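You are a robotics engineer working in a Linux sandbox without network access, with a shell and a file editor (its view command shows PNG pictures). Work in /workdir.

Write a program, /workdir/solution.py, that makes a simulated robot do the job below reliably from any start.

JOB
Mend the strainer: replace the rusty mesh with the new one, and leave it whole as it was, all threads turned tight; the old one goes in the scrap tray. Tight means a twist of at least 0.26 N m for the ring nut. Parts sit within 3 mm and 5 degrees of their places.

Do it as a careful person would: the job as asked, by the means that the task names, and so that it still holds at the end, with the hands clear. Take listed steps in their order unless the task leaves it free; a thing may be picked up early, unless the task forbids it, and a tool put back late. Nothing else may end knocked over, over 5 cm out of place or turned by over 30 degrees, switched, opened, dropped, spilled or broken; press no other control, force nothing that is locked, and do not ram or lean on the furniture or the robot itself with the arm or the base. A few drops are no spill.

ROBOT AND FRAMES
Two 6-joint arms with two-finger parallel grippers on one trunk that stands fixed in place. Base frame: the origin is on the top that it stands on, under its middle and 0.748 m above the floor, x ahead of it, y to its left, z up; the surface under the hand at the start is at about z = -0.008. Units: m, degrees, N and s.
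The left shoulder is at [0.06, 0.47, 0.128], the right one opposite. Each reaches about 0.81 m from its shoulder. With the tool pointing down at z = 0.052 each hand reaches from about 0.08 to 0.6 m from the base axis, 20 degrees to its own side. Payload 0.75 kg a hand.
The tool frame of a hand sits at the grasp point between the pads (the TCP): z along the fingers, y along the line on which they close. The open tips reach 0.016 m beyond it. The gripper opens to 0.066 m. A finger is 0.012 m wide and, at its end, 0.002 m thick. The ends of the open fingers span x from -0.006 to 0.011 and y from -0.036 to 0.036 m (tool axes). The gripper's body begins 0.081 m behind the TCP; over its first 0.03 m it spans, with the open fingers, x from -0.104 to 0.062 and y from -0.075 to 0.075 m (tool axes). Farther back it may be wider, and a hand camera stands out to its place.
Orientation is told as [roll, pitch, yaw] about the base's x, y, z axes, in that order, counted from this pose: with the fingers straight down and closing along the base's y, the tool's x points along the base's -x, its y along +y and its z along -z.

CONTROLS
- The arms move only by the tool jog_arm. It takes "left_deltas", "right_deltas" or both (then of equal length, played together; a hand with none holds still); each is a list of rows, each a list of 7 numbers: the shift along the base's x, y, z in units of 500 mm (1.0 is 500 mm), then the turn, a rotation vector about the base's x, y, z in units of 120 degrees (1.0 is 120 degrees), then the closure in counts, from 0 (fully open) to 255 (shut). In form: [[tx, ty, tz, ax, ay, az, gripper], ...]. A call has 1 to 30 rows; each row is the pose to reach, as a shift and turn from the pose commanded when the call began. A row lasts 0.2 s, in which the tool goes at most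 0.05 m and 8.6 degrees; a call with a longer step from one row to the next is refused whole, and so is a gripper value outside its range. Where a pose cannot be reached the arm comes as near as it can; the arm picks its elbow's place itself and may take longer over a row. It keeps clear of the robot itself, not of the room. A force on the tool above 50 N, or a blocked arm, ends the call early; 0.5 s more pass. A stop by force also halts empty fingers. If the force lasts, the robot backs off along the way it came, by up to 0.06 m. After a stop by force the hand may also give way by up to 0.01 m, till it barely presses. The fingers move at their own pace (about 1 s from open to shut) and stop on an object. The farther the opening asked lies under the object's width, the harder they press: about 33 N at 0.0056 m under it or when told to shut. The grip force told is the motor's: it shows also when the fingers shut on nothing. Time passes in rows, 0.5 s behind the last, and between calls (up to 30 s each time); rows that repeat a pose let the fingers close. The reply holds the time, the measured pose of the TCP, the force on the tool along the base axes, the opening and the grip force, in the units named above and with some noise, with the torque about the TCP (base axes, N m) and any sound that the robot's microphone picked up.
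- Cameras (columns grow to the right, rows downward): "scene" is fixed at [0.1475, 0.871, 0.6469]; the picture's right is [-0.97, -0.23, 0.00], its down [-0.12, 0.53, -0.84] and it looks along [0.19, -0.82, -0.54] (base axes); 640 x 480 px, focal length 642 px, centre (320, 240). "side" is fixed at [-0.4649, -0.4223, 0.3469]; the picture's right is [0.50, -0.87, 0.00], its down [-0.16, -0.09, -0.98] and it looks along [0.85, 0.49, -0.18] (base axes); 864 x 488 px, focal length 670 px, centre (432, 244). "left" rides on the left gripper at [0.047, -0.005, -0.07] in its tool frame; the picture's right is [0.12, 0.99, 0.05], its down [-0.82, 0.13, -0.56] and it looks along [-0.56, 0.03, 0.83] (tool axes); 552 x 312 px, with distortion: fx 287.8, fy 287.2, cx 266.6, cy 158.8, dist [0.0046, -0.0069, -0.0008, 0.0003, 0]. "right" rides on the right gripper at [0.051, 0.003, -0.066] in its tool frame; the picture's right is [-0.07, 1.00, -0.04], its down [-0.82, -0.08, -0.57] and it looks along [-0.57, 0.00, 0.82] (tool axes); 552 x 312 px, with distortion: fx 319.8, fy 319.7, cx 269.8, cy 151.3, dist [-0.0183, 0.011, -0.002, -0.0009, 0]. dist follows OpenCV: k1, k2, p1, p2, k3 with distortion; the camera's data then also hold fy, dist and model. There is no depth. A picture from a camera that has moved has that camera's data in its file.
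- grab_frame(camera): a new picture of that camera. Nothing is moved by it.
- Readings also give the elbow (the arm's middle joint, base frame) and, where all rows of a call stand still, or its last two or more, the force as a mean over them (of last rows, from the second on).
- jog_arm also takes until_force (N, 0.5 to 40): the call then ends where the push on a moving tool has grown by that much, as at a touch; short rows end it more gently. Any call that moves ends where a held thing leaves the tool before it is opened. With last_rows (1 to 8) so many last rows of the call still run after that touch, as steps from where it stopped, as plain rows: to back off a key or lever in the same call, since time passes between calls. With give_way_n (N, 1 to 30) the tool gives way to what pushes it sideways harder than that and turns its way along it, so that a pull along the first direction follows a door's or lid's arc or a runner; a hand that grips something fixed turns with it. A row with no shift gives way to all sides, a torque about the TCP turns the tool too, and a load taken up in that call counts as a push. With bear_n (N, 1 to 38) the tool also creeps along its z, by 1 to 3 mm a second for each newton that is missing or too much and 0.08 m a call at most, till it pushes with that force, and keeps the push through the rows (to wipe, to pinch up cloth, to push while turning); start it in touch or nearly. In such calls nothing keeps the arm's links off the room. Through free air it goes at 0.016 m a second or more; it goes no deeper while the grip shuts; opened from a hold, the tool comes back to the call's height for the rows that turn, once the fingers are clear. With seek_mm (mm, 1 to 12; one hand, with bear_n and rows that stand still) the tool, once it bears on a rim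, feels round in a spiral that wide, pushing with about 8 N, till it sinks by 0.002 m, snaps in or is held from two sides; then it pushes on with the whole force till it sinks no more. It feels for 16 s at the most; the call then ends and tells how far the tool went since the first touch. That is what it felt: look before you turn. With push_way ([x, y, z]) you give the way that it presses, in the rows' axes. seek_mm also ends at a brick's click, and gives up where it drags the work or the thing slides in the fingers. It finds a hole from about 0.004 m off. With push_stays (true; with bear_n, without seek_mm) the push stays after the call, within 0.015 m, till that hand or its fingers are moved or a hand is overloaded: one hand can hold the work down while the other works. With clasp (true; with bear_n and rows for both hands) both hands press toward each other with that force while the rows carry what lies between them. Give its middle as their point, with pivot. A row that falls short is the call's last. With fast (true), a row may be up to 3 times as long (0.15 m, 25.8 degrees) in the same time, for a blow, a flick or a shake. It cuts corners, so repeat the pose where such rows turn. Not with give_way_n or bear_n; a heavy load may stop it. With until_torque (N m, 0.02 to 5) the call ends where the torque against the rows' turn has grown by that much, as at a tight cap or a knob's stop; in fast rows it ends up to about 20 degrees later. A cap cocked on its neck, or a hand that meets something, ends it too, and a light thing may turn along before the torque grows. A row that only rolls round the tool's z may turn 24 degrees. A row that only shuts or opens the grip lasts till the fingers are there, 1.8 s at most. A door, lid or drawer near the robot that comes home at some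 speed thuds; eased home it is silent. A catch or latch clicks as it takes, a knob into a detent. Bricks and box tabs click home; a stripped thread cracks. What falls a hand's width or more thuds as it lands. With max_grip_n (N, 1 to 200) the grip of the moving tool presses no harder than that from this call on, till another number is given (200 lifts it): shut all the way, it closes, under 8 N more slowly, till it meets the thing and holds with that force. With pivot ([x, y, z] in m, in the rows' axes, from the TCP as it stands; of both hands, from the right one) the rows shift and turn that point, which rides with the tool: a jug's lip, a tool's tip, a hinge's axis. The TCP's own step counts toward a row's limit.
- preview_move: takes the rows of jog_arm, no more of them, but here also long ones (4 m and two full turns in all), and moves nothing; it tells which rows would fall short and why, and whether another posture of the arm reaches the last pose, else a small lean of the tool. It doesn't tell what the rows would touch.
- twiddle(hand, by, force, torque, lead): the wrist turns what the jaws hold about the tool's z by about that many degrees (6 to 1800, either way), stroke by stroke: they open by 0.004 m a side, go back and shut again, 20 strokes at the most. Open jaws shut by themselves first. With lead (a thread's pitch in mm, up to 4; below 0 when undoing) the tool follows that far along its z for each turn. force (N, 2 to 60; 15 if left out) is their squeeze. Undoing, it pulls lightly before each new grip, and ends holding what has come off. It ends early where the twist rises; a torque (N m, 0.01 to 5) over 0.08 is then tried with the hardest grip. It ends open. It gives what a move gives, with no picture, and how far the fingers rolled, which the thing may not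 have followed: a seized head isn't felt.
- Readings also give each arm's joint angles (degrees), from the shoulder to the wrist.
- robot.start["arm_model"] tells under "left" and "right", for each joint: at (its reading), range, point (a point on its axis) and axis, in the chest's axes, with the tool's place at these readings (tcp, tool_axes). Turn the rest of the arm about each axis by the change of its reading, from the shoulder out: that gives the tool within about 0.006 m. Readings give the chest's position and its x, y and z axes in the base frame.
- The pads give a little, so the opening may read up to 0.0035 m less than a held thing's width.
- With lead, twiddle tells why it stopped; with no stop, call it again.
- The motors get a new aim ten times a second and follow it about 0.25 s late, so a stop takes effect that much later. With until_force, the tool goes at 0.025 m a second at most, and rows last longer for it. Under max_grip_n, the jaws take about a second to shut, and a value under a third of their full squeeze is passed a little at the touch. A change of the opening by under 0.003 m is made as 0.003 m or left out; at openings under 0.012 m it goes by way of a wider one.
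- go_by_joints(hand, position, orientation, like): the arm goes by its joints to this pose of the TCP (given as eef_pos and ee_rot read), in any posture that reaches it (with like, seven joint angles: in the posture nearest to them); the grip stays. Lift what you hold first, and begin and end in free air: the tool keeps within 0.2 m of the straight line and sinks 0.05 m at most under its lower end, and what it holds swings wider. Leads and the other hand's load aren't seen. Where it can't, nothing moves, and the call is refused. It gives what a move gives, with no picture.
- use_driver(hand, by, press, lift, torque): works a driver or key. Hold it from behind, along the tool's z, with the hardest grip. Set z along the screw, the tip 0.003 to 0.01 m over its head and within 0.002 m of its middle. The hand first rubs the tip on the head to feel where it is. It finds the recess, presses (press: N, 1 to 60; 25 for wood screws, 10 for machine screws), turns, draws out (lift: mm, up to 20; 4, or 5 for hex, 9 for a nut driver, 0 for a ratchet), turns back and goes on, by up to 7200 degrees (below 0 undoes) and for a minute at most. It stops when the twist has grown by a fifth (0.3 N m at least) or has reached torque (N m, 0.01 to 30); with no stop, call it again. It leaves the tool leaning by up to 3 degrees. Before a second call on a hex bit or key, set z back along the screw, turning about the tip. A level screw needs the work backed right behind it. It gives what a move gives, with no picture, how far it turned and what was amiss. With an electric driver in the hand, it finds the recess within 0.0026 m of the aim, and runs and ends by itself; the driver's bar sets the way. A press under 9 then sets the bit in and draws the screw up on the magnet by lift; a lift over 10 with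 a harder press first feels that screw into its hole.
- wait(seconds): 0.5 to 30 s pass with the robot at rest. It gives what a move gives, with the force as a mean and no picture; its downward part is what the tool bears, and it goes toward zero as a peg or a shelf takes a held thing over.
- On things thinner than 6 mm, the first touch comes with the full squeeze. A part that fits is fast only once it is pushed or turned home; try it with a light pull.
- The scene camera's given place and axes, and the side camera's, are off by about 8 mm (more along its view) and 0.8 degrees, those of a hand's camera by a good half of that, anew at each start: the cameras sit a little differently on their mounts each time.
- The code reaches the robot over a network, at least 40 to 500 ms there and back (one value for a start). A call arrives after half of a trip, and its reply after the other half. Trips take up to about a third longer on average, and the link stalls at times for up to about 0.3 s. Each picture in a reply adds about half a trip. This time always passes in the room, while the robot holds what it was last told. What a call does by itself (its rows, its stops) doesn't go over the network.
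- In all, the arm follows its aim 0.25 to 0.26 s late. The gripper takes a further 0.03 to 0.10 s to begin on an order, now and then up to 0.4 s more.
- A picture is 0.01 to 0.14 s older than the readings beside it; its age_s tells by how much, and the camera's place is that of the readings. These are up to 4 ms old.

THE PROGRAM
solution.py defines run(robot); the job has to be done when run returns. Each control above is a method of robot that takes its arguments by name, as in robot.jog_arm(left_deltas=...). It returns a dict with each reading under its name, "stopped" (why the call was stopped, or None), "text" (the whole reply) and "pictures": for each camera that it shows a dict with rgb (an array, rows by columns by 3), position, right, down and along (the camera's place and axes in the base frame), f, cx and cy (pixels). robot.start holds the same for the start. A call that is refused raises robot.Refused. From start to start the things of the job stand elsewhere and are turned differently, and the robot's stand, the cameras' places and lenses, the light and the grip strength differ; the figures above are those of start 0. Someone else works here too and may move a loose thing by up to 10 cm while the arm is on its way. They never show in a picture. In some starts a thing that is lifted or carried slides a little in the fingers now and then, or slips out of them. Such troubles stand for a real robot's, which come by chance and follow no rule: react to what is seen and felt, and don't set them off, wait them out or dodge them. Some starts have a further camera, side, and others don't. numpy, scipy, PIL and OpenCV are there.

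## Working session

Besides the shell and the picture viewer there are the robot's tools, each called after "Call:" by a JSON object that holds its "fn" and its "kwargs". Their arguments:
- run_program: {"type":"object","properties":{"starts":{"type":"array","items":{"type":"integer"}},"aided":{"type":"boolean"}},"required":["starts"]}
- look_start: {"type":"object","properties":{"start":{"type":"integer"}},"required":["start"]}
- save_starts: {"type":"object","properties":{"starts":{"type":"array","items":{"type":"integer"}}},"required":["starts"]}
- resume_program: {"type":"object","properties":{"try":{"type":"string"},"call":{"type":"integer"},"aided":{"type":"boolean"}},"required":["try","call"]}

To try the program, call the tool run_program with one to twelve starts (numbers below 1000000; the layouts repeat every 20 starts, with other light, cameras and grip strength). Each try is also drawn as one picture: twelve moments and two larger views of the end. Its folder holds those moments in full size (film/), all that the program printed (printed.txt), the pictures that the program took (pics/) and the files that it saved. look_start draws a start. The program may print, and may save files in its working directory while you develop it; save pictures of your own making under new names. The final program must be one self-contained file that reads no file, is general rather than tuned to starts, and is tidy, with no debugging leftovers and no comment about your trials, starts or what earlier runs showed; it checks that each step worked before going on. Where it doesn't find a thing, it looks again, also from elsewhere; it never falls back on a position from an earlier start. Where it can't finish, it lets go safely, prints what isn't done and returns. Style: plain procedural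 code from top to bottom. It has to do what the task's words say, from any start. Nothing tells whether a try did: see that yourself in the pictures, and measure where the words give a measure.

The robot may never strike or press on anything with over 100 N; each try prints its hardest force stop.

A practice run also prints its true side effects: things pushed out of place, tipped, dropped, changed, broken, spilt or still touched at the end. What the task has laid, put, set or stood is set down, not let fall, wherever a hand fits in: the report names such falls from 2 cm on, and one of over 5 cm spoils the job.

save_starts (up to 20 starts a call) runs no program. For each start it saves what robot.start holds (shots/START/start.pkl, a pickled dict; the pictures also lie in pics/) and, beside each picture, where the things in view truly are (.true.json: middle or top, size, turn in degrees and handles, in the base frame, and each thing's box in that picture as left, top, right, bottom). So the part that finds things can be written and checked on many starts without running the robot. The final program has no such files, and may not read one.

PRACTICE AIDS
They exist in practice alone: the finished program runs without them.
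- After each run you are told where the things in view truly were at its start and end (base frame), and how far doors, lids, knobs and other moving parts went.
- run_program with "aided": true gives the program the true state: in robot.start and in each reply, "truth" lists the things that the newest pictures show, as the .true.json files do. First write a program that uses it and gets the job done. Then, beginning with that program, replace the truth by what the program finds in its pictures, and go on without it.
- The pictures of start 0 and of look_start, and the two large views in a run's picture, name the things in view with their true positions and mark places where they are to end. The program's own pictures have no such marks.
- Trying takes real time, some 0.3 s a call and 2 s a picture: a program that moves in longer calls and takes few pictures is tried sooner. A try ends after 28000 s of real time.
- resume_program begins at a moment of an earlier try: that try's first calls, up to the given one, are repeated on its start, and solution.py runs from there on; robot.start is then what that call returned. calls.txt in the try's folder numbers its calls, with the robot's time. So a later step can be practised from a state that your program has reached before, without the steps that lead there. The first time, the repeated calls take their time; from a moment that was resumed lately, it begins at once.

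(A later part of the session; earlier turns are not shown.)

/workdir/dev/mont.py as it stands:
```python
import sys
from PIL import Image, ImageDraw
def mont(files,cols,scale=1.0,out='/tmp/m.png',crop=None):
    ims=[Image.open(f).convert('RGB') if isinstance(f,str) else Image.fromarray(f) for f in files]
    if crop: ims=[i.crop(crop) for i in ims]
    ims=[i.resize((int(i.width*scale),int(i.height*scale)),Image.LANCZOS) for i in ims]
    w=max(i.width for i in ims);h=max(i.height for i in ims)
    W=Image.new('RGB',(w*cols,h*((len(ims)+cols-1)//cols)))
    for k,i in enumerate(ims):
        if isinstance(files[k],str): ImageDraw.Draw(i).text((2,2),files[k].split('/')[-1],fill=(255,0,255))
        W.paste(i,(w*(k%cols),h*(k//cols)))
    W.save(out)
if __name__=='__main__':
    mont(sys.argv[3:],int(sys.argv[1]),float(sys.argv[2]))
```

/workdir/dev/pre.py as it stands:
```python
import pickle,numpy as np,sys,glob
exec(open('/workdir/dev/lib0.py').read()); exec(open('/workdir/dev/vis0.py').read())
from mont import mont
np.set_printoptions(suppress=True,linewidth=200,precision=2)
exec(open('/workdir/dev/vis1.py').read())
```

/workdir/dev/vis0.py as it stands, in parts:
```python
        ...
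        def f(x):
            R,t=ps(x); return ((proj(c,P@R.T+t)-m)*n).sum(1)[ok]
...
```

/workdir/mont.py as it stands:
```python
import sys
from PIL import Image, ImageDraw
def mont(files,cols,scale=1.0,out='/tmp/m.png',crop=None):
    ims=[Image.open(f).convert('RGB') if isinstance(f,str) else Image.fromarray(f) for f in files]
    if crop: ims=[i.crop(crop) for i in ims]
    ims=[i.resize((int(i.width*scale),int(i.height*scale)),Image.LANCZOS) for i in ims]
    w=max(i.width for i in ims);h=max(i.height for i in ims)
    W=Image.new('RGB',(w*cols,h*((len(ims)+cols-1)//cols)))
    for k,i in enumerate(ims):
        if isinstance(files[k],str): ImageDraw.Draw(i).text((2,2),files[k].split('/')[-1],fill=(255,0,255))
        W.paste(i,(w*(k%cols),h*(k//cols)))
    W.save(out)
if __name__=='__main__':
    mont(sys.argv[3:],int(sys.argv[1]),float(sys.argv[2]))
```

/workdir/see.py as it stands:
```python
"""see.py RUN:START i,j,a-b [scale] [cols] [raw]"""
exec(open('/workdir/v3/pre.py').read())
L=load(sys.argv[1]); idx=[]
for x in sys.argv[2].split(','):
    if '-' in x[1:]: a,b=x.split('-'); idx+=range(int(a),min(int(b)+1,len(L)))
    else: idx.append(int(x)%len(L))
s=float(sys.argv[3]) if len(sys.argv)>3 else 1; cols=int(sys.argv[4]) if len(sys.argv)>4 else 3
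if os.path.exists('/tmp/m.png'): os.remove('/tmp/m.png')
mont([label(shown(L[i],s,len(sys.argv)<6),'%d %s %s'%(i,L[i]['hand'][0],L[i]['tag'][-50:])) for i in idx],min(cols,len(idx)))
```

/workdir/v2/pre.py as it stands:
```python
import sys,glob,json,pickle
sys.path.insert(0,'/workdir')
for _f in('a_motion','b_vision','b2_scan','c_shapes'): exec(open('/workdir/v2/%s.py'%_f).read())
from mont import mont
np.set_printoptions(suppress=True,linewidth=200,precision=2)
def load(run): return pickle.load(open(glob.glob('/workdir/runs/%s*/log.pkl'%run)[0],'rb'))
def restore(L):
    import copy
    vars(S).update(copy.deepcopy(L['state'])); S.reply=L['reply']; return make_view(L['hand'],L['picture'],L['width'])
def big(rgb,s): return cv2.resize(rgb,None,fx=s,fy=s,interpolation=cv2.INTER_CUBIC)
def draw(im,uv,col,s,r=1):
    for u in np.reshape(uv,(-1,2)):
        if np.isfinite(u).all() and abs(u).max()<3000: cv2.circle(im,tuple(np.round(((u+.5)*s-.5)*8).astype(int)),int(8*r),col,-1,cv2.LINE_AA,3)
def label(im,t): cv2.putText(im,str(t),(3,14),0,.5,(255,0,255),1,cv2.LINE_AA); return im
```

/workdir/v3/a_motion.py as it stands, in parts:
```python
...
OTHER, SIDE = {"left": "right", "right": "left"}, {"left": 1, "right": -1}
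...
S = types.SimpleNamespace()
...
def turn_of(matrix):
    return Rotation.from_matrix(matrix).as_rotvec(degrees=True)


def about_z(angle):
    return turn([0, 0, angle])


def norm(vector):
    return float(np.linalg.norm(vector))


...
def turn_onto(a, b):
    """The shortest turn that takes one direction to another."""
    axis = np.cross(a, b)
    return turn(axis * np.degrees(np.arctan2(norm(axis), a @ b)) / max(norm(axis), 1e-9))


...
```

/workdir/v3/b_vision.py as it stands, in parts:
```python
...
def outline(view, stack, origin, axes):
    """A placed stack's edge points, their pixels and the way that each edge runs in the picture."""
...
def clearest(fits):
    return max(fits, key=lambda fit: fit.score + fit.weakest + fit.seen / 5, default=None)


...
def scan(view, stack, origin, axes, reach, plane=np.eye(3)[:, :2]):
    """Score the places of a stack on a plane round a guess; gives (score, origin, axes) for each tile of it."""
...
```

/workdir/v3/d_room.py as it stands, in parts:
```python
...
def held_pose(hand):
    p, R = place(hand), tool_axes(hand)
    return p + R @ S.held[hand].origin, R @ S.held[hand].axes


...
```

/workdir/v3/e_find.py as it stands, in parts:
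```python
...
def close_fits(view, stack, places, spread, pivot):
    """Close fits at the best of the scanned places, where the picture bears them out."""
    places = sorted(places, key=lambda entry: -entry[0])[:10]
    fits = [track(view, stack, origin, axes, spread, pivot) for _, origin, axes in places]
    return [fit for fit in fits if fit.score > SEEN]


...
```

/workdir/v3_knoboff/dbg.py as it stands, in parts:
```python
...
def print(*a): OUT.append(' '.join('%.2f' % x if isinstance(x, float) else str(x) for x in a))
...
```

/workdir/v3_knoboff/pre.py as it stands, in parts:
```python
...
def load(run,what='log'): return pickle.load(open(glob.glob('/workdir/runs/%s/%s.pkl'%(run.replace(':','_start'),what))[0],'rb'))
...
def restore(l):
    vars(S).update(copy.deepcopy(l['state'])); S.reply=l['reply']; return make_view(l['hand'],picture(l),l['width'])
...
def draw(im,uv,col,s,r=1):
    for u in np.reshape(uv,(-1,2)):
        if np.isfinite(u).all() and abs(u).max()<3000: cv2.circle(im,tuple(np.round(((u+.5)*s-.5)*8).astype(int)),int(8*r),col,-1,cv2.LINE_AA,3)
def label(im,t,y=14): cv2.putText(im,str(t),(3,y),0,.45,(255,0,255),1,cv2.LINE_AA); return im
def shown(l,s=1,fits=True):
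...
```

```bash
cd /workdir && python3 tr.py 029:2 330 375 head,bowl,plug | cut -c1-420; python3 tr.py 029:9 395 430 head,bowl,plug | cut -c1-420
```

```text
  L74 bowl 0.42 d-0.5,-0.8,-0.5 a-0.0,0.7; T:plug 199,-44 z95 y-166 t0 T:bowl 334,-14 z26 y-21 t1 T:head 199,-45 z2 y-107 t0
330 r gaze/travel/glide 132.4,28.4,172.2 y58 F -4,-7,-4 w36.7 foot 132.5,28.8,132.8  
331 r gaze/travel/glide -43.1,-67.7,179.1 y-13 F 2,5,0 w36.7 foot -42.2,-67.5,139.7  
  L75 bowl 0.30 d0.1,0.0,0.1 a-0.3,0.1; head 0.32 d-2.9,2.0,-0.8 a0.3,0.3; T:plug 199,-44 z95 y-166 t0 T:bowl 155,-112 z142 y-92 t1 T:head 199,-45 z2 y-107 t0
332 r come_over/travel/glide -0.1,-0.1,173.6 y-14 F -1,-4,-2 w36.7 foot 0.9,-0.0,134.3  
333 r come_over/travel/glide -0.2,0.6,172.0 y-14 F 1,6,1 w36.7 foot 0.7,0.9,132.7  
  L76 bowl 0.39 d-0.2,0.0,-0.2 a0.1,0.0; T:plug 199,-44 z95 y-166 t0 T:bowl 197,-42 z135 y-93 t1 T:head 199,-45 z2 y-107 t0
  L77 bowl 0.39 d-0.0,0.0,-0.1 a0.2,0.0; T:plug 199,-44 z95 y-166 t0 T:bowl 197,-42 z135 y-93 t1 T:head 199,-45 z2 y-107 t0
334 r hover/settle/glide -0.1,-0.4,164.6 y-15 F 3,5,0 w36.7 foot 0.6,-0.1,125.1  
335 r hover/settle/creep -1.4,0.3,163.1 y-14 F 1,4,-1 w36.7 foot -0.6,0.7,123.6   | -0.3,0.1,122.8/0 
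  L78 bowl 0.36 d0.0,0.0,0.0 a0.0,0.0; T:plug 199,-44 z95 y-166 t0 T:bowl 196,-42 z125 y-93 t1 T:head 199,-45 z2 y-107 t0
337 r seat/feel/creep -0.7,-1.0,155.1 y-15 F 2,6,0 w36.7 foot 0.2,-0.7,115.5   | 0.3,-0.2,111.4/0  | 0.0,0.4,105.9/0  | 0.7,0.2,103.3/10 
341 r seat/feel/nudge 0.0,-0.0,142.9 y-15 F 1,1,14 w36.7 foot 0.8,0.3,103.3  
342 r recover/ease/nudge 0.0,0.2,142.8 y-15 F -1,-1,8 w36.7 foot 0.8,0.6,103.2  
343 r recover/ease/nudge -0.2,-0.5,142.9 y-15 F 0,-1,4 w36.7 foot 0.6,-0.3,103.3  
344 r recover/glide -1.1,0.2,172.9 y-15 F -1,-1,-3 w36.7 foot -0.4,0.2,133.3  
345 r gaze/travel/glide -43.6,-67.4,177.0 y-14 F 2,5,-0 w36.7 foot -42.6,-67.1,137.4  
  L79 bowl 0.30 d0.1,0.0,-0.0 a-0.3,-0.0; head 0.29 d0.1,-0.0,0.0 a-0.1,0.0; T:plug 199,-44 z95 y-167 t1 T:bowl 153,-109 z140 y-94 t1 T:head 199,-44 z2 y-107 t0
346 r come_over/travel/glide -0.6,-1.1,173.4 y-14 F -2,-4,-3 w36.7 foot 0.1,-0.8,133.8  
347 r come_over/travel/glide -0.3,0.4,172.0 y-14 F -2,-4,-2 w36.7 foot 0.4,0.6,132.4  
  L80 bowl 0.36 d-0.0,-0.0,0.1 a0.0,0.2; T:plug 199,-44 z95 y-167 t1 T:bowl 195,-42 z135 y-93 t0 T:head 199,-44 z2 y-107 t0
  L81 bowl 0.35 d-0.0,0.0,0.1 a0.0,0.2; T:plug 199,-44 z95 y-167 t1 T:bowl 195,-42 z135 y-93 t0 T:head 199,-44 z2 y-107 t0
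348 r hover/settle/glide 0.4,0.1,163.5 y-14 F 0,0,1 w36.7 foot 1.1,0.3,124.0  
349 r hover/settle/creep -0.7,0.3,159.9 y-14 F -1,-2,-1 w36.7 foot -0.2,0.5,120.4   | -0.4,-2.1,123.2/-3  | 0.9,1.9,123.2/-0  | 0.5,-0.0,123.2/-2 
  L82 bowl 0.36 d-0.0,0.0,-0.1 a0.1,0.4; T:plug 199,-44 z95 y-167 t1 T:bowl 195,-42 z125 y-93 t1 T:head 199,-44 z2 y-107 t0
353 r seat/feel/creep -0.9,-0.7,158.1 y-14 F 1,1,1 w36.7 foot -0.3,-0.7,118.6   | 0.1,0.6,113.7/-0  | -0.5,-0.1,108.8/0  | -0.4,0.3,104.7/1  | -0.4,0.4,103.6/7 
358 r seat/feel/nudge -1.0,0.1,143.0 y-14 F -1,0,13 w36.7 foot -0.3,0.6,103.5  
359 r recover/ease/nudge -1.0,0.2,143.0 y-14 F -0,-2,7 w36.7 foot -0.3,0.7,103.5  
360 r recover/ease/nudge -1.2,-0.3,143.0 y-14 F -1,-2,2 w36.7 foot -0.6,0.1,103.5  
361 r recover/glide -1.0,-0.1,172.2 y-15 F -0,-0,-3 w36.7 foot -0.3,0.1,132.7  
362 r gaze/travel/glide -44.2,-67.2,178.6 y-14 F 1,5,0 w36.7 foot -43.3,-66.7,139.1  
  L83 bowl 0.32 d0.0,0.1,-0.0 a-0.4,-0.3; head 0.29 d0.1,0.1,-0.2 a0.0,0.0; T:plug 199,-44 z95 y-167 t0 T:bowl 149,-109 z142 y-93 t0 T:head 199,-44 z2 y-107 t0
363 r come_over/travel/glide -0.1,-0.4,173.5 y-14 F -2,-5,-2 w36.7 foot 0.6,-0.1,134.2  
364 r come_over/travel/glide -0.1,0.0,172.0 y-14 F 0,1,1 w36.7 foot 0.6,0.4,132.7  
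  L84 bowl 0.37 d-0.1,-0.1,-0.1 a0.1,0.1; T:plug 199,-44 z95 y-167 t0 T:bowl 199,-41 z133 y-93 t1 T:head 199,-44 z2 y-107 t0
  L85 bowl 0.37 d-0.0,-0.0,-0.1 a0.1,0.2; T:plug 199,-44 z95 y-167 t0 T:bowl 199,-41 z133 y-93 t1 T:head 199,-44 z2 y-107 t0
365 r hover/settle/glide -0.1,-0.6,162.9 y-14 F -0,1,0 w36.7 foot 0.5,-0.3,123.4  
  L86 bowl 0.37 d-0.0,-0.0,-0.1 a0.2,0.1; T:plug 199,-44 z95 y-167 t0 T:bowl 199,-41 z124 y-93 t1 T:head 199,-44 z2 y-107 t0
366 r seat/feel/creep -1.5,0.3,157.9 y-14 F -0,1,2 w36.7 foot -0.8,0.6,118.3   | -0.0,-0.3,112.7/0  | -0.1,0.3,107.2/1  | 1.0,0.0,104.5/11 
370 r seat/feel/nudge 0.7,-0.4,144.1 y-14 F 0,1,14 w36.7 foot 1.3,0.1,104.5  

395 l take/settle/creep 15.7,151.2,45.8 y-45 F 1,0,-3 w65.8    | 17.9,154.4,41.3/-1  | 18.2,152.3,45.0/-2  | 18.8,151.2,45.5/-1  | 17.7,153.3,42.6/0 
400 l seize/grip/nudge 17.7,153.5,42.1 y-45 F -2,4,1 w37.8   
  L98 bowl 0.37 d0.6,-0.4,2.1 a-1.1,1.0; T:plug 211,38 z99 y-88 t1 T:bowl 227,191 z6 y-133 t0 T:head 211,38 z6 y-88 t0
401 l fit_part/take/glide 17.0,154.0,73.2 y-45 F 0,-0,-4 w37.8 foot 18.2,152.7,33.0  
  L99 bowl 0.33 d-0.5,0.1,-0.3 a-1.0,1.5; T:plug 211,38 z99 y-88 t1 T:bowl 226,192 z37 y-133 t1 T:head 211,38 z6 y-88 t0
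402 l gaze/travel/glide 16.0,155.7,177.9 y-45 F -0,-0,-3 w37.8 foot 16.7,154.5,137.4  
403 l gaze/travel/glide -26.6,79.0,173.9 y0 F -0,4,-2 w37.8 foot -25.6,78.9,133.4  
  L100 bowl 0.33 d-0.1,-0.1,-0.1 a-1.0,0.0; head 0.32 d-2.5,-1.5,0.1 a-0.2,0.1; T:plug 211,38 z99 y-88 t1 T:bowl 184,117 z138 y-88 t0 T:head 211,38 z6 y-88 t0
404 l come_over/travel/glide -1.4,0.4,174.0 y1 F -3,6,-2 w37.8 foot -1.3,0.4,133.4  
405 l come_over/travel/glide -0.9,-0.5,172.6 y1 F 1,-2,1 w37.8 foot -0.9,-0.6,132.0  
  L101 bowl 0.39 d-0.2,-0.1,-0.1 a0.3,-0.0; T:plug 211,38 z99 y-88 t1 T:bowl 206,36 z137 y-87 t1 T:head 211,38 z6 y-88 t0
  L102 bowl 0.39 d-0.0,-0.0,-0.0 a0.3,-0.0; T:plug 211,38 z99 y-88 t1 T:bowl 206,36 z137 y-87 t1 T:head 211,38 z6 y-88 t0
406 l hover/settle/glide -0.5,-0.9,163.5 y1 F -0,-2,1 w37.8 foot -0.7,-1.1,122.8  
407 l hover/settle/creep -0.1,1.3,161.1 y0 F 0,0,-1 w37.8 foot -0.1,1.5,120.4   | -0.3,1.5,120.4/-2  | 0.6,-1.2,124.9/-2  | 0.3,-1.4,124.9/0  | -0.8,-0.7,122.2/1  | 0.0,-0.1,122.3/-3 
  L103 bowl 0.37 d-0.0,-0.0,-0.0 a-0.0,-0.3; T:plug 211,38 z99 y-88 t1 T:bowl 207,37 z127 y-87 t1 T:head 211,38 z6 y-88 t0
413 l seat/feel/creep -0.2,1.4,157.9 y1 F 0,-2,2 w37.8 foot -0.2,1.7,117.2   | 1.6,-0.3,115.3/2  | 0.2,0.3,107.9/2  | 0.4,-0.8,105.2/7 
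417 l seat/feel/nudge 0.6,-0.9,145.8 y1 F 2,-1,8 w37.8 foot 0.8,-1.4,105.1  
418 l recover/ease/nudge 0.2,-0.8,145.7 y1 F 0,1,7 w37.8 foot 0.4,-1.3,105.0  
419 l recover/ease/nudge -0.2,-0.1,145.8 y1 F 1,1,7 w37.8 foot -0.0,-0.4,105.1  
420 l recover/ease/nudge -0.7,0.8,145.7 y1 F -1,3,0 w37.8 foot -0.6,0.7,105.0  
421 l recover/glide -1.3,1.4,171.5 y0 F 0,1,-4 w37.8 foot -1.3,1.6,130.8  
422 l gaze/travel/glide -1.3,1.5,172.2 y0 F -0,1,-2 w37.8 foot -1.3,1.7,131.5  
423 l gaze/travel/glide -26.0,75.8,176.9 y0 F 2,-4,1 w37.8 foot -25.3,75.2,136.2  
  L104 bowl 0.33 d0.4,0.2,0.2 a-1.3,0.4; head 0.31 d0.5,-0.9,-1.3 a-0.2,0.2; T:plug 211,39 z99 y-88 t1 T:bowl 181,113 z141 y-87 t1 T:head 211,38 z6 y-88 t0
424 l come_over/travel/glide -0.1,0.6,173.9 y0 F -2,5,-2 w37.8 foot -0.2,0.5,133.3  
425 l come_over/travel/glide 0.5,-1.8,172.9 y0 F -0,0,1 w37.8 foot 0.5,-2.1,132.3  
  L105 bowl 0.39 d-0.2,-0.3,-0.2 a0.3,0.4; T:plug 211,39 z99 y-88 t1 T:bowl 207,35 z135 y-87 t0 T:head 211,38 z6 y-88 t0
426 l hover/settle/creep -0.2,0.8,172.8 y1 F -2,4,-1 w37.8 foot -0.2,0.9,132.1  
  L106 bowl 0.39 d-0.0,0.0,-0.0 a0.1,-0.5; T:plug 211,39 z99 y-88 t1 T:bowl 207,37 z135 y-87 t1 T:head 211,38 z6 y-88 t0
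427 l hover/settle/glide -0.3,-0.1,163.8 y0 F 3,-6,1 w37.8 foot -0.3,-0.2,123.0  
  L107 bowl 0.37 d0.0,-0.0,0.0 a-0.1,-0.1; T:plug 211,39 z99 y-88 t1 T:bowl 207,37 z126 y-87 t0 T:head 211,38 z6 y-88 t0
428 l seat/feel/creep -0.3,0.0,159.3 y0 F 2,-6,0 w37.8 foot -0.2,-0.3,118.6   | 0.9,0.0,114.2/-0 
```

```bash
cd /workdir && python3 - <<'E'
exec(open('/workdir/v3/pre.py').read())
ims=[]
for r,idx in (('029:2',(75,78)),('029:9',(100,103)),('029:14',(82,83))):
    L=load(r)
    for i in idx:
        im=shown(L[i],1.3); v=restore(L[i]); h=L[i]['hand']
        draw(im,outline(v,S.stack,S.head[h],about_z(S.heading[h]))[1],(255,0,0),1.3,.6)
        ims.append(label(im,'%s %d %s'%(r,i,L[i]['tag'][-30:])))
if os.path.exists('/tmp/m.png'): os.remove('/tmp/m.png')
mont(ims,2)
E
```

```text
(no output)
```

View /tmp/m.png

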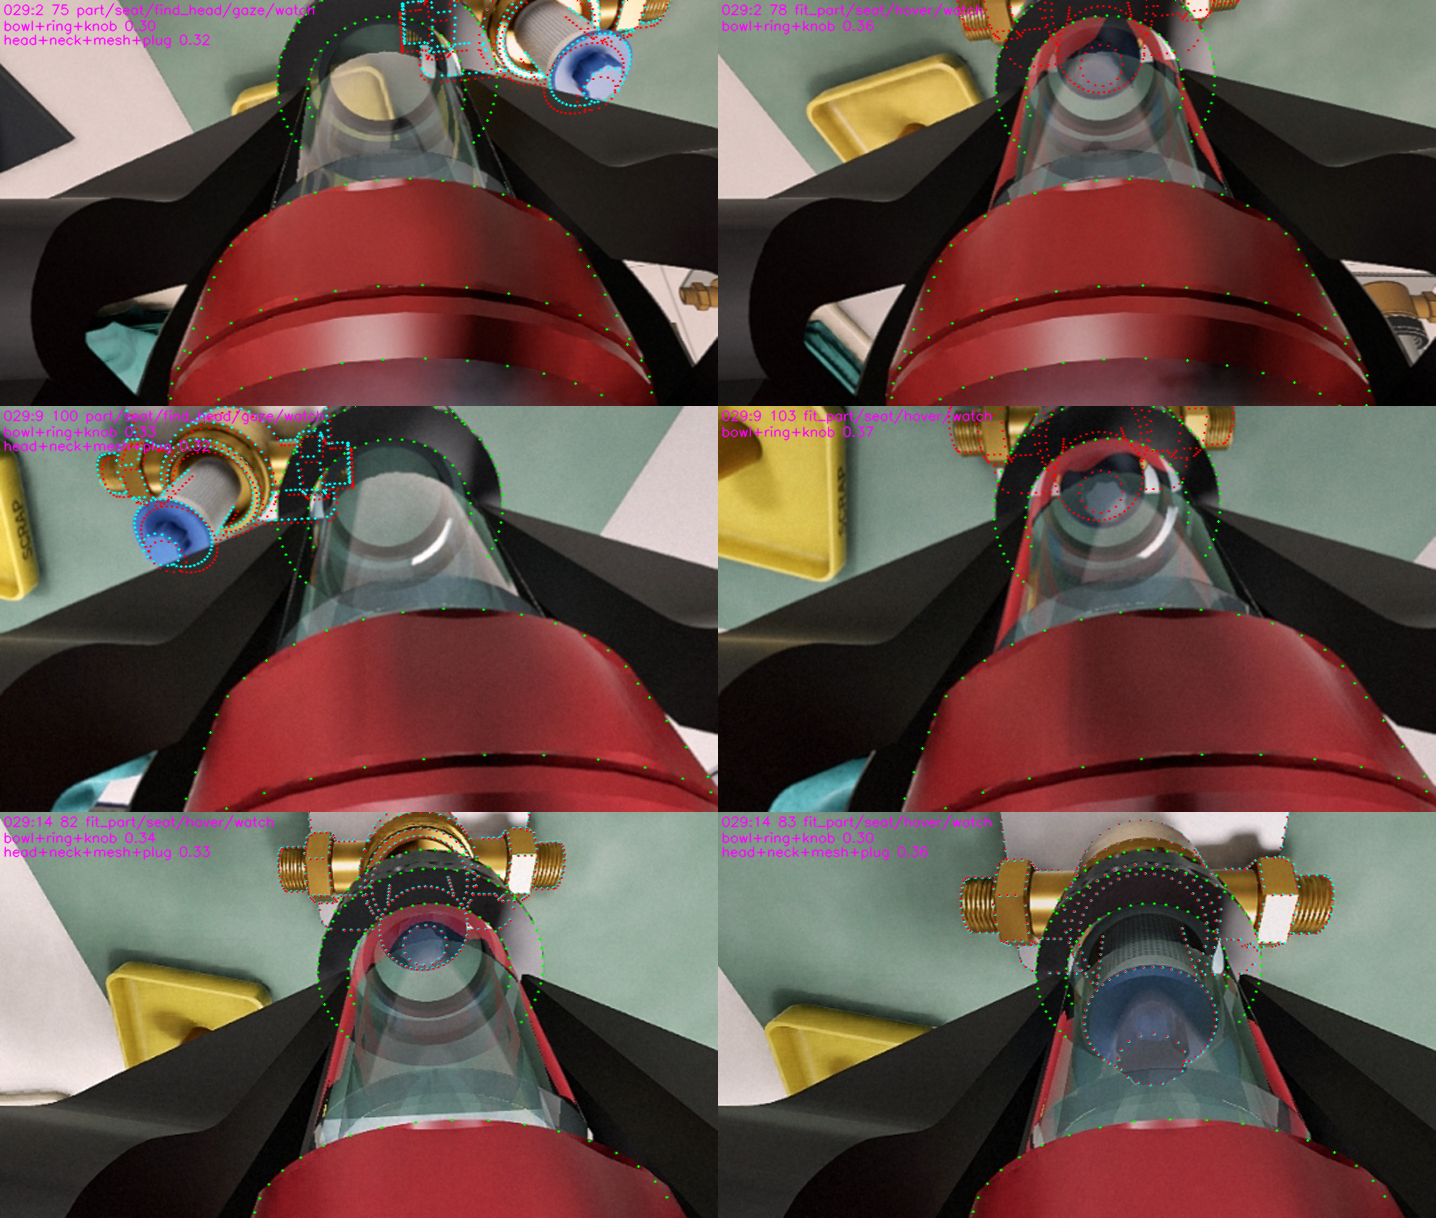

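```bash
cd /workdir && python3 see.py 029:13 38-43 1.2 2; python3 tr.py 029:13 160 172 rusty,plug | cut -c1-300
```

```text
160 r hand_over/grip/nudge 55.4,-360.3,240.9 y43 F 2,2,1 w66.0   
161 l hand_over/travel/glide -0.6,-0.6,187.8 y-12 F 0,-0,-2 w13.6 foot -1.1,-0.7,161.3  
162 l hand_over/travel/glide 71.6,148.7,218.4 y-0 F 1,-4,2 w13.6 foot 71.2,148.1,191.9  
163 r hand_over/travel/glide 82.2,-205.1,212.7 y0 F -2,-3,-2 w66.0   
164 l pull_apart/hand_over/glide 37.5,47.8,215.5 y-64 F 0,-0,2 w13.6 foot 36.8,21.3,215.6  
165 r pull_apart/hand_over/glide 17.0,-135.0,212.6 y88 F -0,2,2 w66.0   
  L38 plug 0.28 d-0.2,-0.2,-0.1 a-0.4,57.0; T:plug 203,56 z208 y41 t91 T:mesh 203,26 z210 y39 t91
  L39 plug 0.23 d-1.6,-1.0,-1.3 a0.9,57.0; T:plug 203,56 z208 y41 t91 T:mesh 203,26 z210 y39 t91
166 r hand_over/settle/glide 95.6,-61.1,225.7 y-4 F -2,-2,1 w66.0   
  L40 plug 0.10 d-2.4,-2.6,0.3 a0.1,57.0; T:plug 203,56 z208 y40 t91 T:mesh 203,26 z210 y38 t91
167 r pull_apart/hand_over/glide 82.5,-205.3,213.0 y0 F -1,-2,-1 w66.0   
168 l pull_apart/hand_over/glide 71.7,149.9,216.0 y0 F -2,3,-2 w13.6 foot 70.9,149.8,189.4  
169 r recover/grip/nudge 82.1,-205.1,213.0 y0 F -1,-2,-2 w66.0   
170 r recover/glide 82.1,-205.1,213.7 y0 F -2,-3,-1 w66.0   
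171 l recover/glide 71.8,149.8,217.4 y0 F -1,3,-2 w13.6 foot 71.0,149.7,190.8  
```

View /tmp/m.png

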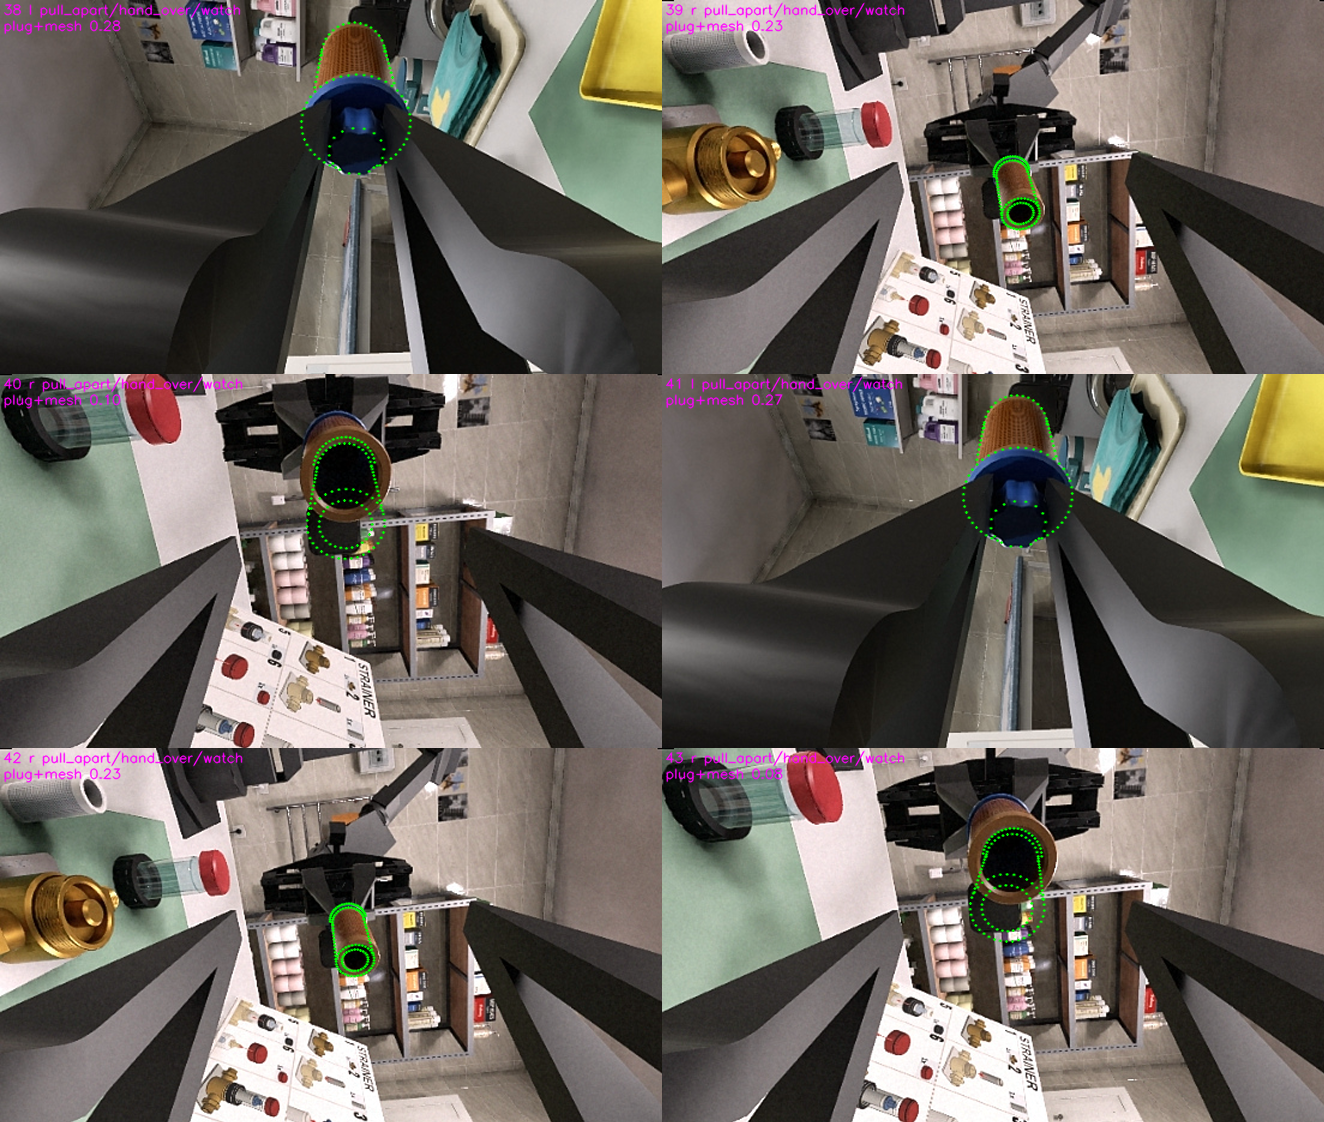

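```bash
cd /workdir && cat > /tmp/t.py <<'E'
exec(open('/workdir/v3/pre.py').read())
import time
for d in sorted(glob.glob('runs/02[789]_start*')):
    try: L=pickle.load(open(d+'/log.pkl','rb'))
    except Exception: continue
    for i,l in enumerate(L):
        if l['tag'].endswith('hand_over/watch') and any(f['by']=='close_fits' for f in l['fits']):
            v=restore(l); giver=OTHER[l['hand']]; held=S.held[giver]
            stack={s:f-held.stack['mesh'] for s,f in held.stack.items()}
            o,axes=held_pose(giver); o=o+held.stack['mesh']*axes[:,2]
            t=time.time()
            places=[e for z in (-24,-12,0,12,24) for e in scan(v,stack,o+z*axes[:,2],axes,55,axes[:,:2])]
            fit=clearest(close_fits(v,stack,places,(2,2,6,5,5,0.01),0))
            old=max(l['fits'],key=lambda f:f['score'])
            nx=max(L[i+1]['fits'],key=lambda f:f['score']) if i+1<len(L) and L[i+1]['fits'] else None
            print(d[5:],i,'old %.2f'%old['score'],old['origin']-o,'new',fit and ('%.2f'%fit.score,fit.origin-o),'next',nx and ('%.2f'%nx['score'],nx['origin']-o),'heads',S.head[l['hand']]-S.head[giver],'%.1f'%(time.time()-t))
E
python3 /tmp/t.py | sed 's/array//g'
```

```text
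029_start10 42 old 0.29 [  4.    0.3 -11.6] new ('0.31', ([  7.7,   6.8, -12.7])) next ('0.27', ([ 2.9,  0.3, -4.4])) heads [-0.4 14.6 -1.7] 0.5
029_start11 39 old 0.27 [14.6  2.2  1. ] new ('0.28', ([20. , 12. ,  0.8])) next ('0.30', ([13.2,  3. ,  3.8])) heads [-3.1  2.1  4.5] 0.4
029_start13 39 old 0.23 [47.7 -0.9 11.8] new ('0.27', ([ 31.3, -20.3,  11.7])) next ('0.10', ([45.2, -3.5, 12.1])) heads [-11.    4.5   2.5] 0.4
029_start13 42 old 0.23 [47.4 -1.5 10.8] new ('0.28', ([ 35.5, -14.9,  11.7])) next ('0.08', ([47.6, -1.7,  9.7])) heads [-11.    4.5   2.5] 0.4
029_start13 45 old 0.23 [45.9 -2.8 11.2] new ('0.28', ([ 32.7, -18.3,  11.7])) next ('0.09', ([47.8, -1.8,  8.9])) heads [-11.    4.5   2.5] 0.4
029_start14 39 old 0.32 [ -8.8   5.3 -13.1] new ('0.32', ([ -8.4,   6.2, -13.2])) next ('0.33', ([ -6.6,   3.9, -10.4])) heads [-2.5  2.3  1.3] 0.4
029_start15 42 old 0.32 [-7.4 -4.9 -4.2] new ('0.32', ([-7.4, -4.9, -4.2])) next ('0.34', ([-6.6, -5.7, -7.4])) heads [ -0.8 -10.8  -0.1] 0.4
029_start2 38 old 0.33 [-10.7   3.6 -10.9] new ('0.30', ([-14.7,  -4.5, -10.2])) next ('0.20', ([-14.1,  -5.9, -10.8])) heads [  0.8 -10.2  -2.6] 0.4
029_start2 41 old 0.32 [-10.8   1.7 -11.1] new ('0.33', ([ -8.4,   7.1, -11.5])) next ('0.30', ([ -8.4,   1.7, -13.4])) heads [  0.8 -10.2  -2.6] 0.4
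029_start32 19 old 0.38 [ 1.4  7.9 -7.5] new ('0.34', ([ 15.3, -22.1,  -7. ])) next ('0.33', ([-0.2,  8.9, -7.3])) heads [ 0.   0.  -2.2] 0.3
029_start32 66 old 0.31 [21.6 -9.7 12.3] new ('0.31', ([22.5, -8.3, 12.3])) next ('0.31', ([ 17.5, -10.9,   9. ])) heads [4.3 7.8 1.2] 0.4
029_start9 19 old 0.35 [ 6.3  3.6 -5.4] new ('0.37', ([10. , -4.7, -6.2])) next ('0.37', ([ 4.7,  2.4, -4. ])) heads [ -1.6 -11.7   1.3] 0.3
029_start9 64 old 0.29 [-7.7  1.8  3.6] new ('0.31', ([-5.3,  8.4,  3.4])) next ('0.33', ([-7.3,  2. ,  1.9])) heads [-1.2  5.5 -3. ] 0.4
```

```bash
cd /workdir && cat > /tmp/t.py <<'E'
exec(open('/workdir/v3/pre.py').read())
def loc(v,stack,o,axes,reach):
    places=[e for z in np.linspace(-.5,.5,5)*reach for e in scan(v,stack,o+z*axes[:,2],axes,reach,axes[:,:2])]
    fits=close_fits(v,stack,places,(5,5,8,4,4,0.01),0)
    fits=close_fits(v,stack,[(f.score,f.origin,f.axes) for f in fits],(3,3,5,2,2,0.01),0)
    return clearest(fits)
for d in sorted(glob.glob('runs/02[789]_start*')):
    try: L=pickle.load(open(d+'/log.pkl','rb'))
    except Exception: continue
    for i,l in enumerate(L):
        if l['tag'].endswith('hand_over/watch') and any(f['by']=='close_fits' for f in l['fits']):
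            v=restore(l); giver=OTHER[l['hand']]; held=S.held[giver]
            stack={s:f-held.stack['mesh'] for s,f in held.stack.items()}
            o,axes=held_pose(giver); o=o+held.stack['mesh']*axes[:,2]
            fit=loc(v,stack,o,axes,55); print(d[5:],i,end=' '); j=i
            while fit:
                print('| %.2f'%fit.score,(fit.origin-o).round(),'%.0f'%norm(turn_of(turn_onto(fit.axes[:,2],axes[:,2]))),end=' '); j+=1
                if j>=len(L) or j>i+4 or L[j]['hand']!=l['hand']: break
                fit=loc(restore(L[j]),stack,fit.origin,fit.axes,20)
            print()
E
python3 /tmp/t.py
```

```text
029_start10 42 | 0.29 [  8.   8. -13.] 6 | 0.33 [ 3.  1. -4.] 7 | 0.34 [ 5.  4. -3.] 5 | 0.35 [ 4.  3. -2.] 7 | 0.35 [ 3.  3. -1.] 6 
029_start11 39 | 0.28 [20. 12.  1.] 2 | 0.30 [13.  3.  4.] 1 | 0.30 [11. -1.  5.] 2 | 0.31 [10. -1.  5.] 2 | 0.36 [12.  2.  5.] 3 
029_start13 39 | 0.26 [51.  7. 17.] 7 | 0.29 [ 26. -13.  12.] 8 
029_start13 42 | 0.28 [ 33. -18.  12.] 8 | 0.31 [ 27. -10.  11.] 17 
029_start13 45 | 0.27 [ 31. -21.  11.] 9 | 0.29 [ 26. -13.  11.] 8 
029_start14 39 | 0.32 [ -8.   6. -13.] 6 | 0.33 [ -7.   4. -10.] 6 | 0.34 [ -7.   3. -10.] 5 | 0.35 [-7.  2. -9.] 4 | 0.36 [-7.  2. -9.] 4 
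029_start15 42 | 0.32 [-8. -6. -4.] 6 | 0.34 [-7. -6. -7.] 6 | 0.32 [-5. -3. -8.] 7 | 0.33 [-6. -5. -9.] 6 | 0.35 [-5. -4. -9.] 6 
029_start2 38 | 0.30 [-14.  -2. -10.] 3 | 0.32 [ -9.   3. -12.] 7 
029_start2 41 | 0.30 [-14.  -4. -11.] 4 | 0.30 [ -8.   2. -13.] 7 | 0.33 [ -7.   3. -14.] 6 | 0.33 [ -6.   4. -15.] 7 | 0.36 [ -6.   4. -15.] 7 
029_start32 19 | 0.34 [ 15. -22.  -7.] 0 | 0.34 [-0.  9. -7.] 0 | 0.36 [-0.  8. -7.] 0 | 0.36 [-1.  8. -7.] 1 | 0.33 [-1.  8. -7.] 1 
029_start32 66 | 0.29 [ 17. -17.  12.] 5 | 0.30 [ 16. -13.   9.] 3 | 0.34 [ 15. -14.   9.] 5 | 0.33 [ 14. -13.   9.] 5 | 0.34 [ 14. -12.   9.] 5 
029_start9 19 | 0.32 [ 22. -31.  -5.] 4 | 0.29 [ 11. -18.  -3.] 4 | 0.39 [ 4.  2. -4.] 4 | 0.37 [ 4.  2. -3.] 3 | 0.36 [ 3.  2. -3.] 3 
029_start9 64 | 0.30 [-8.  2.  4.] 3 | 0.34 [-6.  4.  2.] 2 | 0.33 [-6.  4.  1.] 2 | 0.33 [-8.  2.  1.] 3 | 0.31 [-8.  2.  2.] 3 
```

```bash
cd /workdir && python3 - <<'E'
exec(open('/workdir/v3/pre.py').read())
for r in ('029:32','029:9'):
    L=load(r); print([(i,l['move']) for i,l in enumerate(L) if 17<i<26])
E
python3 tr.py 029:32 42 62 head | cut -c1-260; python3 see.py 029:32 18-23 1 3
```

```text
[(18, 36), (19, 36), (20, 37), (21, 38), (22, 42), (23, 47), (24, 52), (25, 52)]
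[(18, 38), (19, 38), (20, 42), (21, 43), (22, 50), (23, 57), (24, 62), (25, 62)]

  L22 mesh 0.36 d-0.2,-0.2,0.3 a0.7,-57.0; T:head 157,29 z5 y-101 t1
42 l hand_over/settle/glide 47.2,-33.1,203.7 y-172 F 2,8,2 w65.5   
43 l hand_over/settle/creep 44.6,-36.9,201.7 y-168 F 2,5,3 w65.8    | 41.6,-36.9,202.3/-2  | 41.2,-36.5,202.6/-2  | 42.9,-36.2,203.4/-2 
  L23 mesh 0.33 d-0.2,-0.5,0.2 a0.6,-57.0; T:head 153,21 z5 y-104 t0
47 l seize/grip/nudge 42.2,-35.8,203.6 y-211 F 3,-2,0 w23.5   
48 r hand_over/grip/nudge 44.5,-76.1,219.8 y-270 F -0,-2,-1 w65.8   
49 l find_standing/hand_over/glide 40.3,5.2,205.7 y-178 F 2,-4,-2 w23.5 foot 40.3,-37.0,207.0  
50 l find_standing/hand_over/glide 78.2,149.3,209.7 y0 F -1,3,-2 w23.5 foot 77.6,149.3,167.6  
51 r find_standing/hand_over/glide 78.5,-201.4,207.9 y0 F -2,-2,-2 w65.8   
  L24 mesh 0.35 d1.9,0.3,0.6 a-0.9,-0.5; T:head 153,21 z5 y-104 t0
  L25 T:head 153,21 z5 y-104 t0
52 r withdraw/travel/glide 52.6,-356.7,238.0 y43 F 2,2,1 w65.8   
53 l free_spot/travel/glide -1.1,0.2,208.0 y-77 F -1,6,-3 w23.5 foot -0.5,-0.9,166.4  
54 l set_aside/free_spot/roll -1.1,0.2,208.0 y-77 F -1,6,-3 w23.5 foot -0.5,-0.9,166.4  
  L26 mesh 0.39 d0.0,-0.1,-1.1 a-0.6,-0.3; T:head 153,21 z5 y-104 t0
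55 l set_aside/free_spot/roll -1.0,-0.7,207.9 y-29 F -0,2,-1 w23.5 foot 0.6,-1.0,165.4  
  L27 mesh 0.38 d-0.1,-0.0,0.5 a-0.8,-0.2; T:head 153,21 z5 y-104 t0
56 l set_aside/free_spot/roll -1.0,-1.7,207.8 y22 F 0,-0,-0 w23.5 foot 0.5,-0.9,165.5  
  L28 mesh 0.40 d-0.1,0.1,0.3 a-0.6,-0.6; T:head 153,21 z5 y-104 t0
57 l set_aside/free_spot/roll -1.8,-0.8,208.0 y72 F -1,4,-3 w23.5 foot -1.6,0.9,166.0  
  L29 mesh 0.36 d-0.1,0.2,-0.3 a0.2,-1.0; T:head 153,21 z5 y-104 t0
58 l set_aside/free_spot/roll -2.0,-1.1,208.0 y1 F -1,3,-2 w23.5 foot -0.3,-0.4,165.8  
59 l put_down/travel/glide 110.9,2.2,204.7 y-4 F -2,7,-3 w23.5 foot 112.0,2.6,162.4  
60 l put_down/travel/glide 112.8,-0.3,78.1 y-5 F 1,-1,1 w23.5 foot 113.9,-0.4,35.8  
  L30 mesh 0.33 d0.1,-0.3,0.4 a-0.3,0.4; T:head 153,21 z5 y-104 t0
61 l set_aside/put_down/glide 113.2,-1.1,54.7 y-5 F 1,-1,2 w23.5 foot 114.3,-1.4,12.8  
```

```bash
cd /workdir && python3 - <<'E'
exec(open('/workdir/v3/pre.py').read())
for d in sorted(glob.glob('runs/02[6-9]_start*')):
    try: M=pickle.load(open(d+'/moves.pkl','rb'))
    except Exception: continue
    M=[m for m in M if 'unscrew' in m['by'] and 'turn_ring' in m['by']]
    if M: print(d[5:],*['%.2f/%.0f'%(m['tw'],m['F'][2]) for m in M[:7]])
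E
```

```text
026_start1 -0.51/22 -0.11/13 -0.13/18 -0.24/22 -0.06/1 -0.04/3 -0.05/8
026_start2 -0.24/17 -0.05/17 -0.07/12 -0.05/19 -0.06/5 -0.06/2 -0.03/10
026_start3 -0.44/17 -0.11/17 -0.03/17 -0.10/17 -0.06/-1 -0.02/10 -0.04/-6
026_start4 -0.42/15 -0.09/17 -0.04/17 -0.03/18 -0.06/7 -0.04/6 -0.06/0
026_start5 -0.48/16 -0.14/17 -0.19/18 -0.18/19 -0.09/4 -0.12/5 -0.02/-3
026_start6 -0.10/23 -0.25/19 -0.18/13 -0.18/22 -0.05/5 -0.07/3 -0.07/10
026_start7 -0.49/20 -0.16/20 -0.19/20 -0.19/18 -0.04/1 -0.08/3 -0.04/6
026_start8 -0.43/13 -0.16/15 -0.15/12 -0.12/19 -0.02/-0 -0.13/-0 -0.08/4
027_start12 -0.08/20 -0.20/18 -0.06/18 -0.08/20 -0.07/15 -0.04/9 -0.05/14
027_start2 -0.27/17 -0.13/16 -0.09/16 -0.03/17 -0.05/16 -0.04/6 -0.06/5
027_start5 -0.35/16 -0.12/17 -0.12/18 -0.16/18 -0.09/15 -0.17/8 -0.14/9
027_start6 -0.54/20 -0.12/20 -0.17/20 -0.18/20 -0.11/16 -0.08/7 -0.09/6
027_start8 -0.08/20 -0.12/19 -0.11/14 -0.15/17 -0.04/14 -0.07/6 -0.12/14
027_start9 -0.24/16 -0.14/17 -0.15/18 -0.14/18 -0.04/14 -0.08/4 -0.11/17
029_start10 -0.16/16 -0.14/16 -0.14/13 -0.09/6 -0.07/6 -0.12/6 -0.11/12
029_start11 -0.08/14 -0.07/10 -0.09/16 -0.05/17 -0.03/9 -0.08/6 -0.02/9
029_start13 -0.11/19 -0.15/19 -0.07/19 -0.11/20 -0.03/10 -0.09/9 -0.10/14
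029_start14 -0.05/18 -0.08/16 -0.06/17 -0.06/16 -0.03/8 -0.03/14 -0.06/8
029_start15 -0.31/16 -0.39/16 -0.14/13 -0.11/7 -0.12/5 -0.14/10 -0.19/15
029_start2 -0.14/17 -0.12/18 -0.09/18 -0.10/18 -0.07/15 -0.05/6 -0.03/9
029_start32 -0.15/15 -0.11/15 -0.13/14 -0.11/17 -0.07/15 -0.11/4 -0.12/16
029_start9 -0.14/13 -0.14/13 -0.15/13 -0.19/16 -0.04/7 -0.09/7 -0.06/11
```

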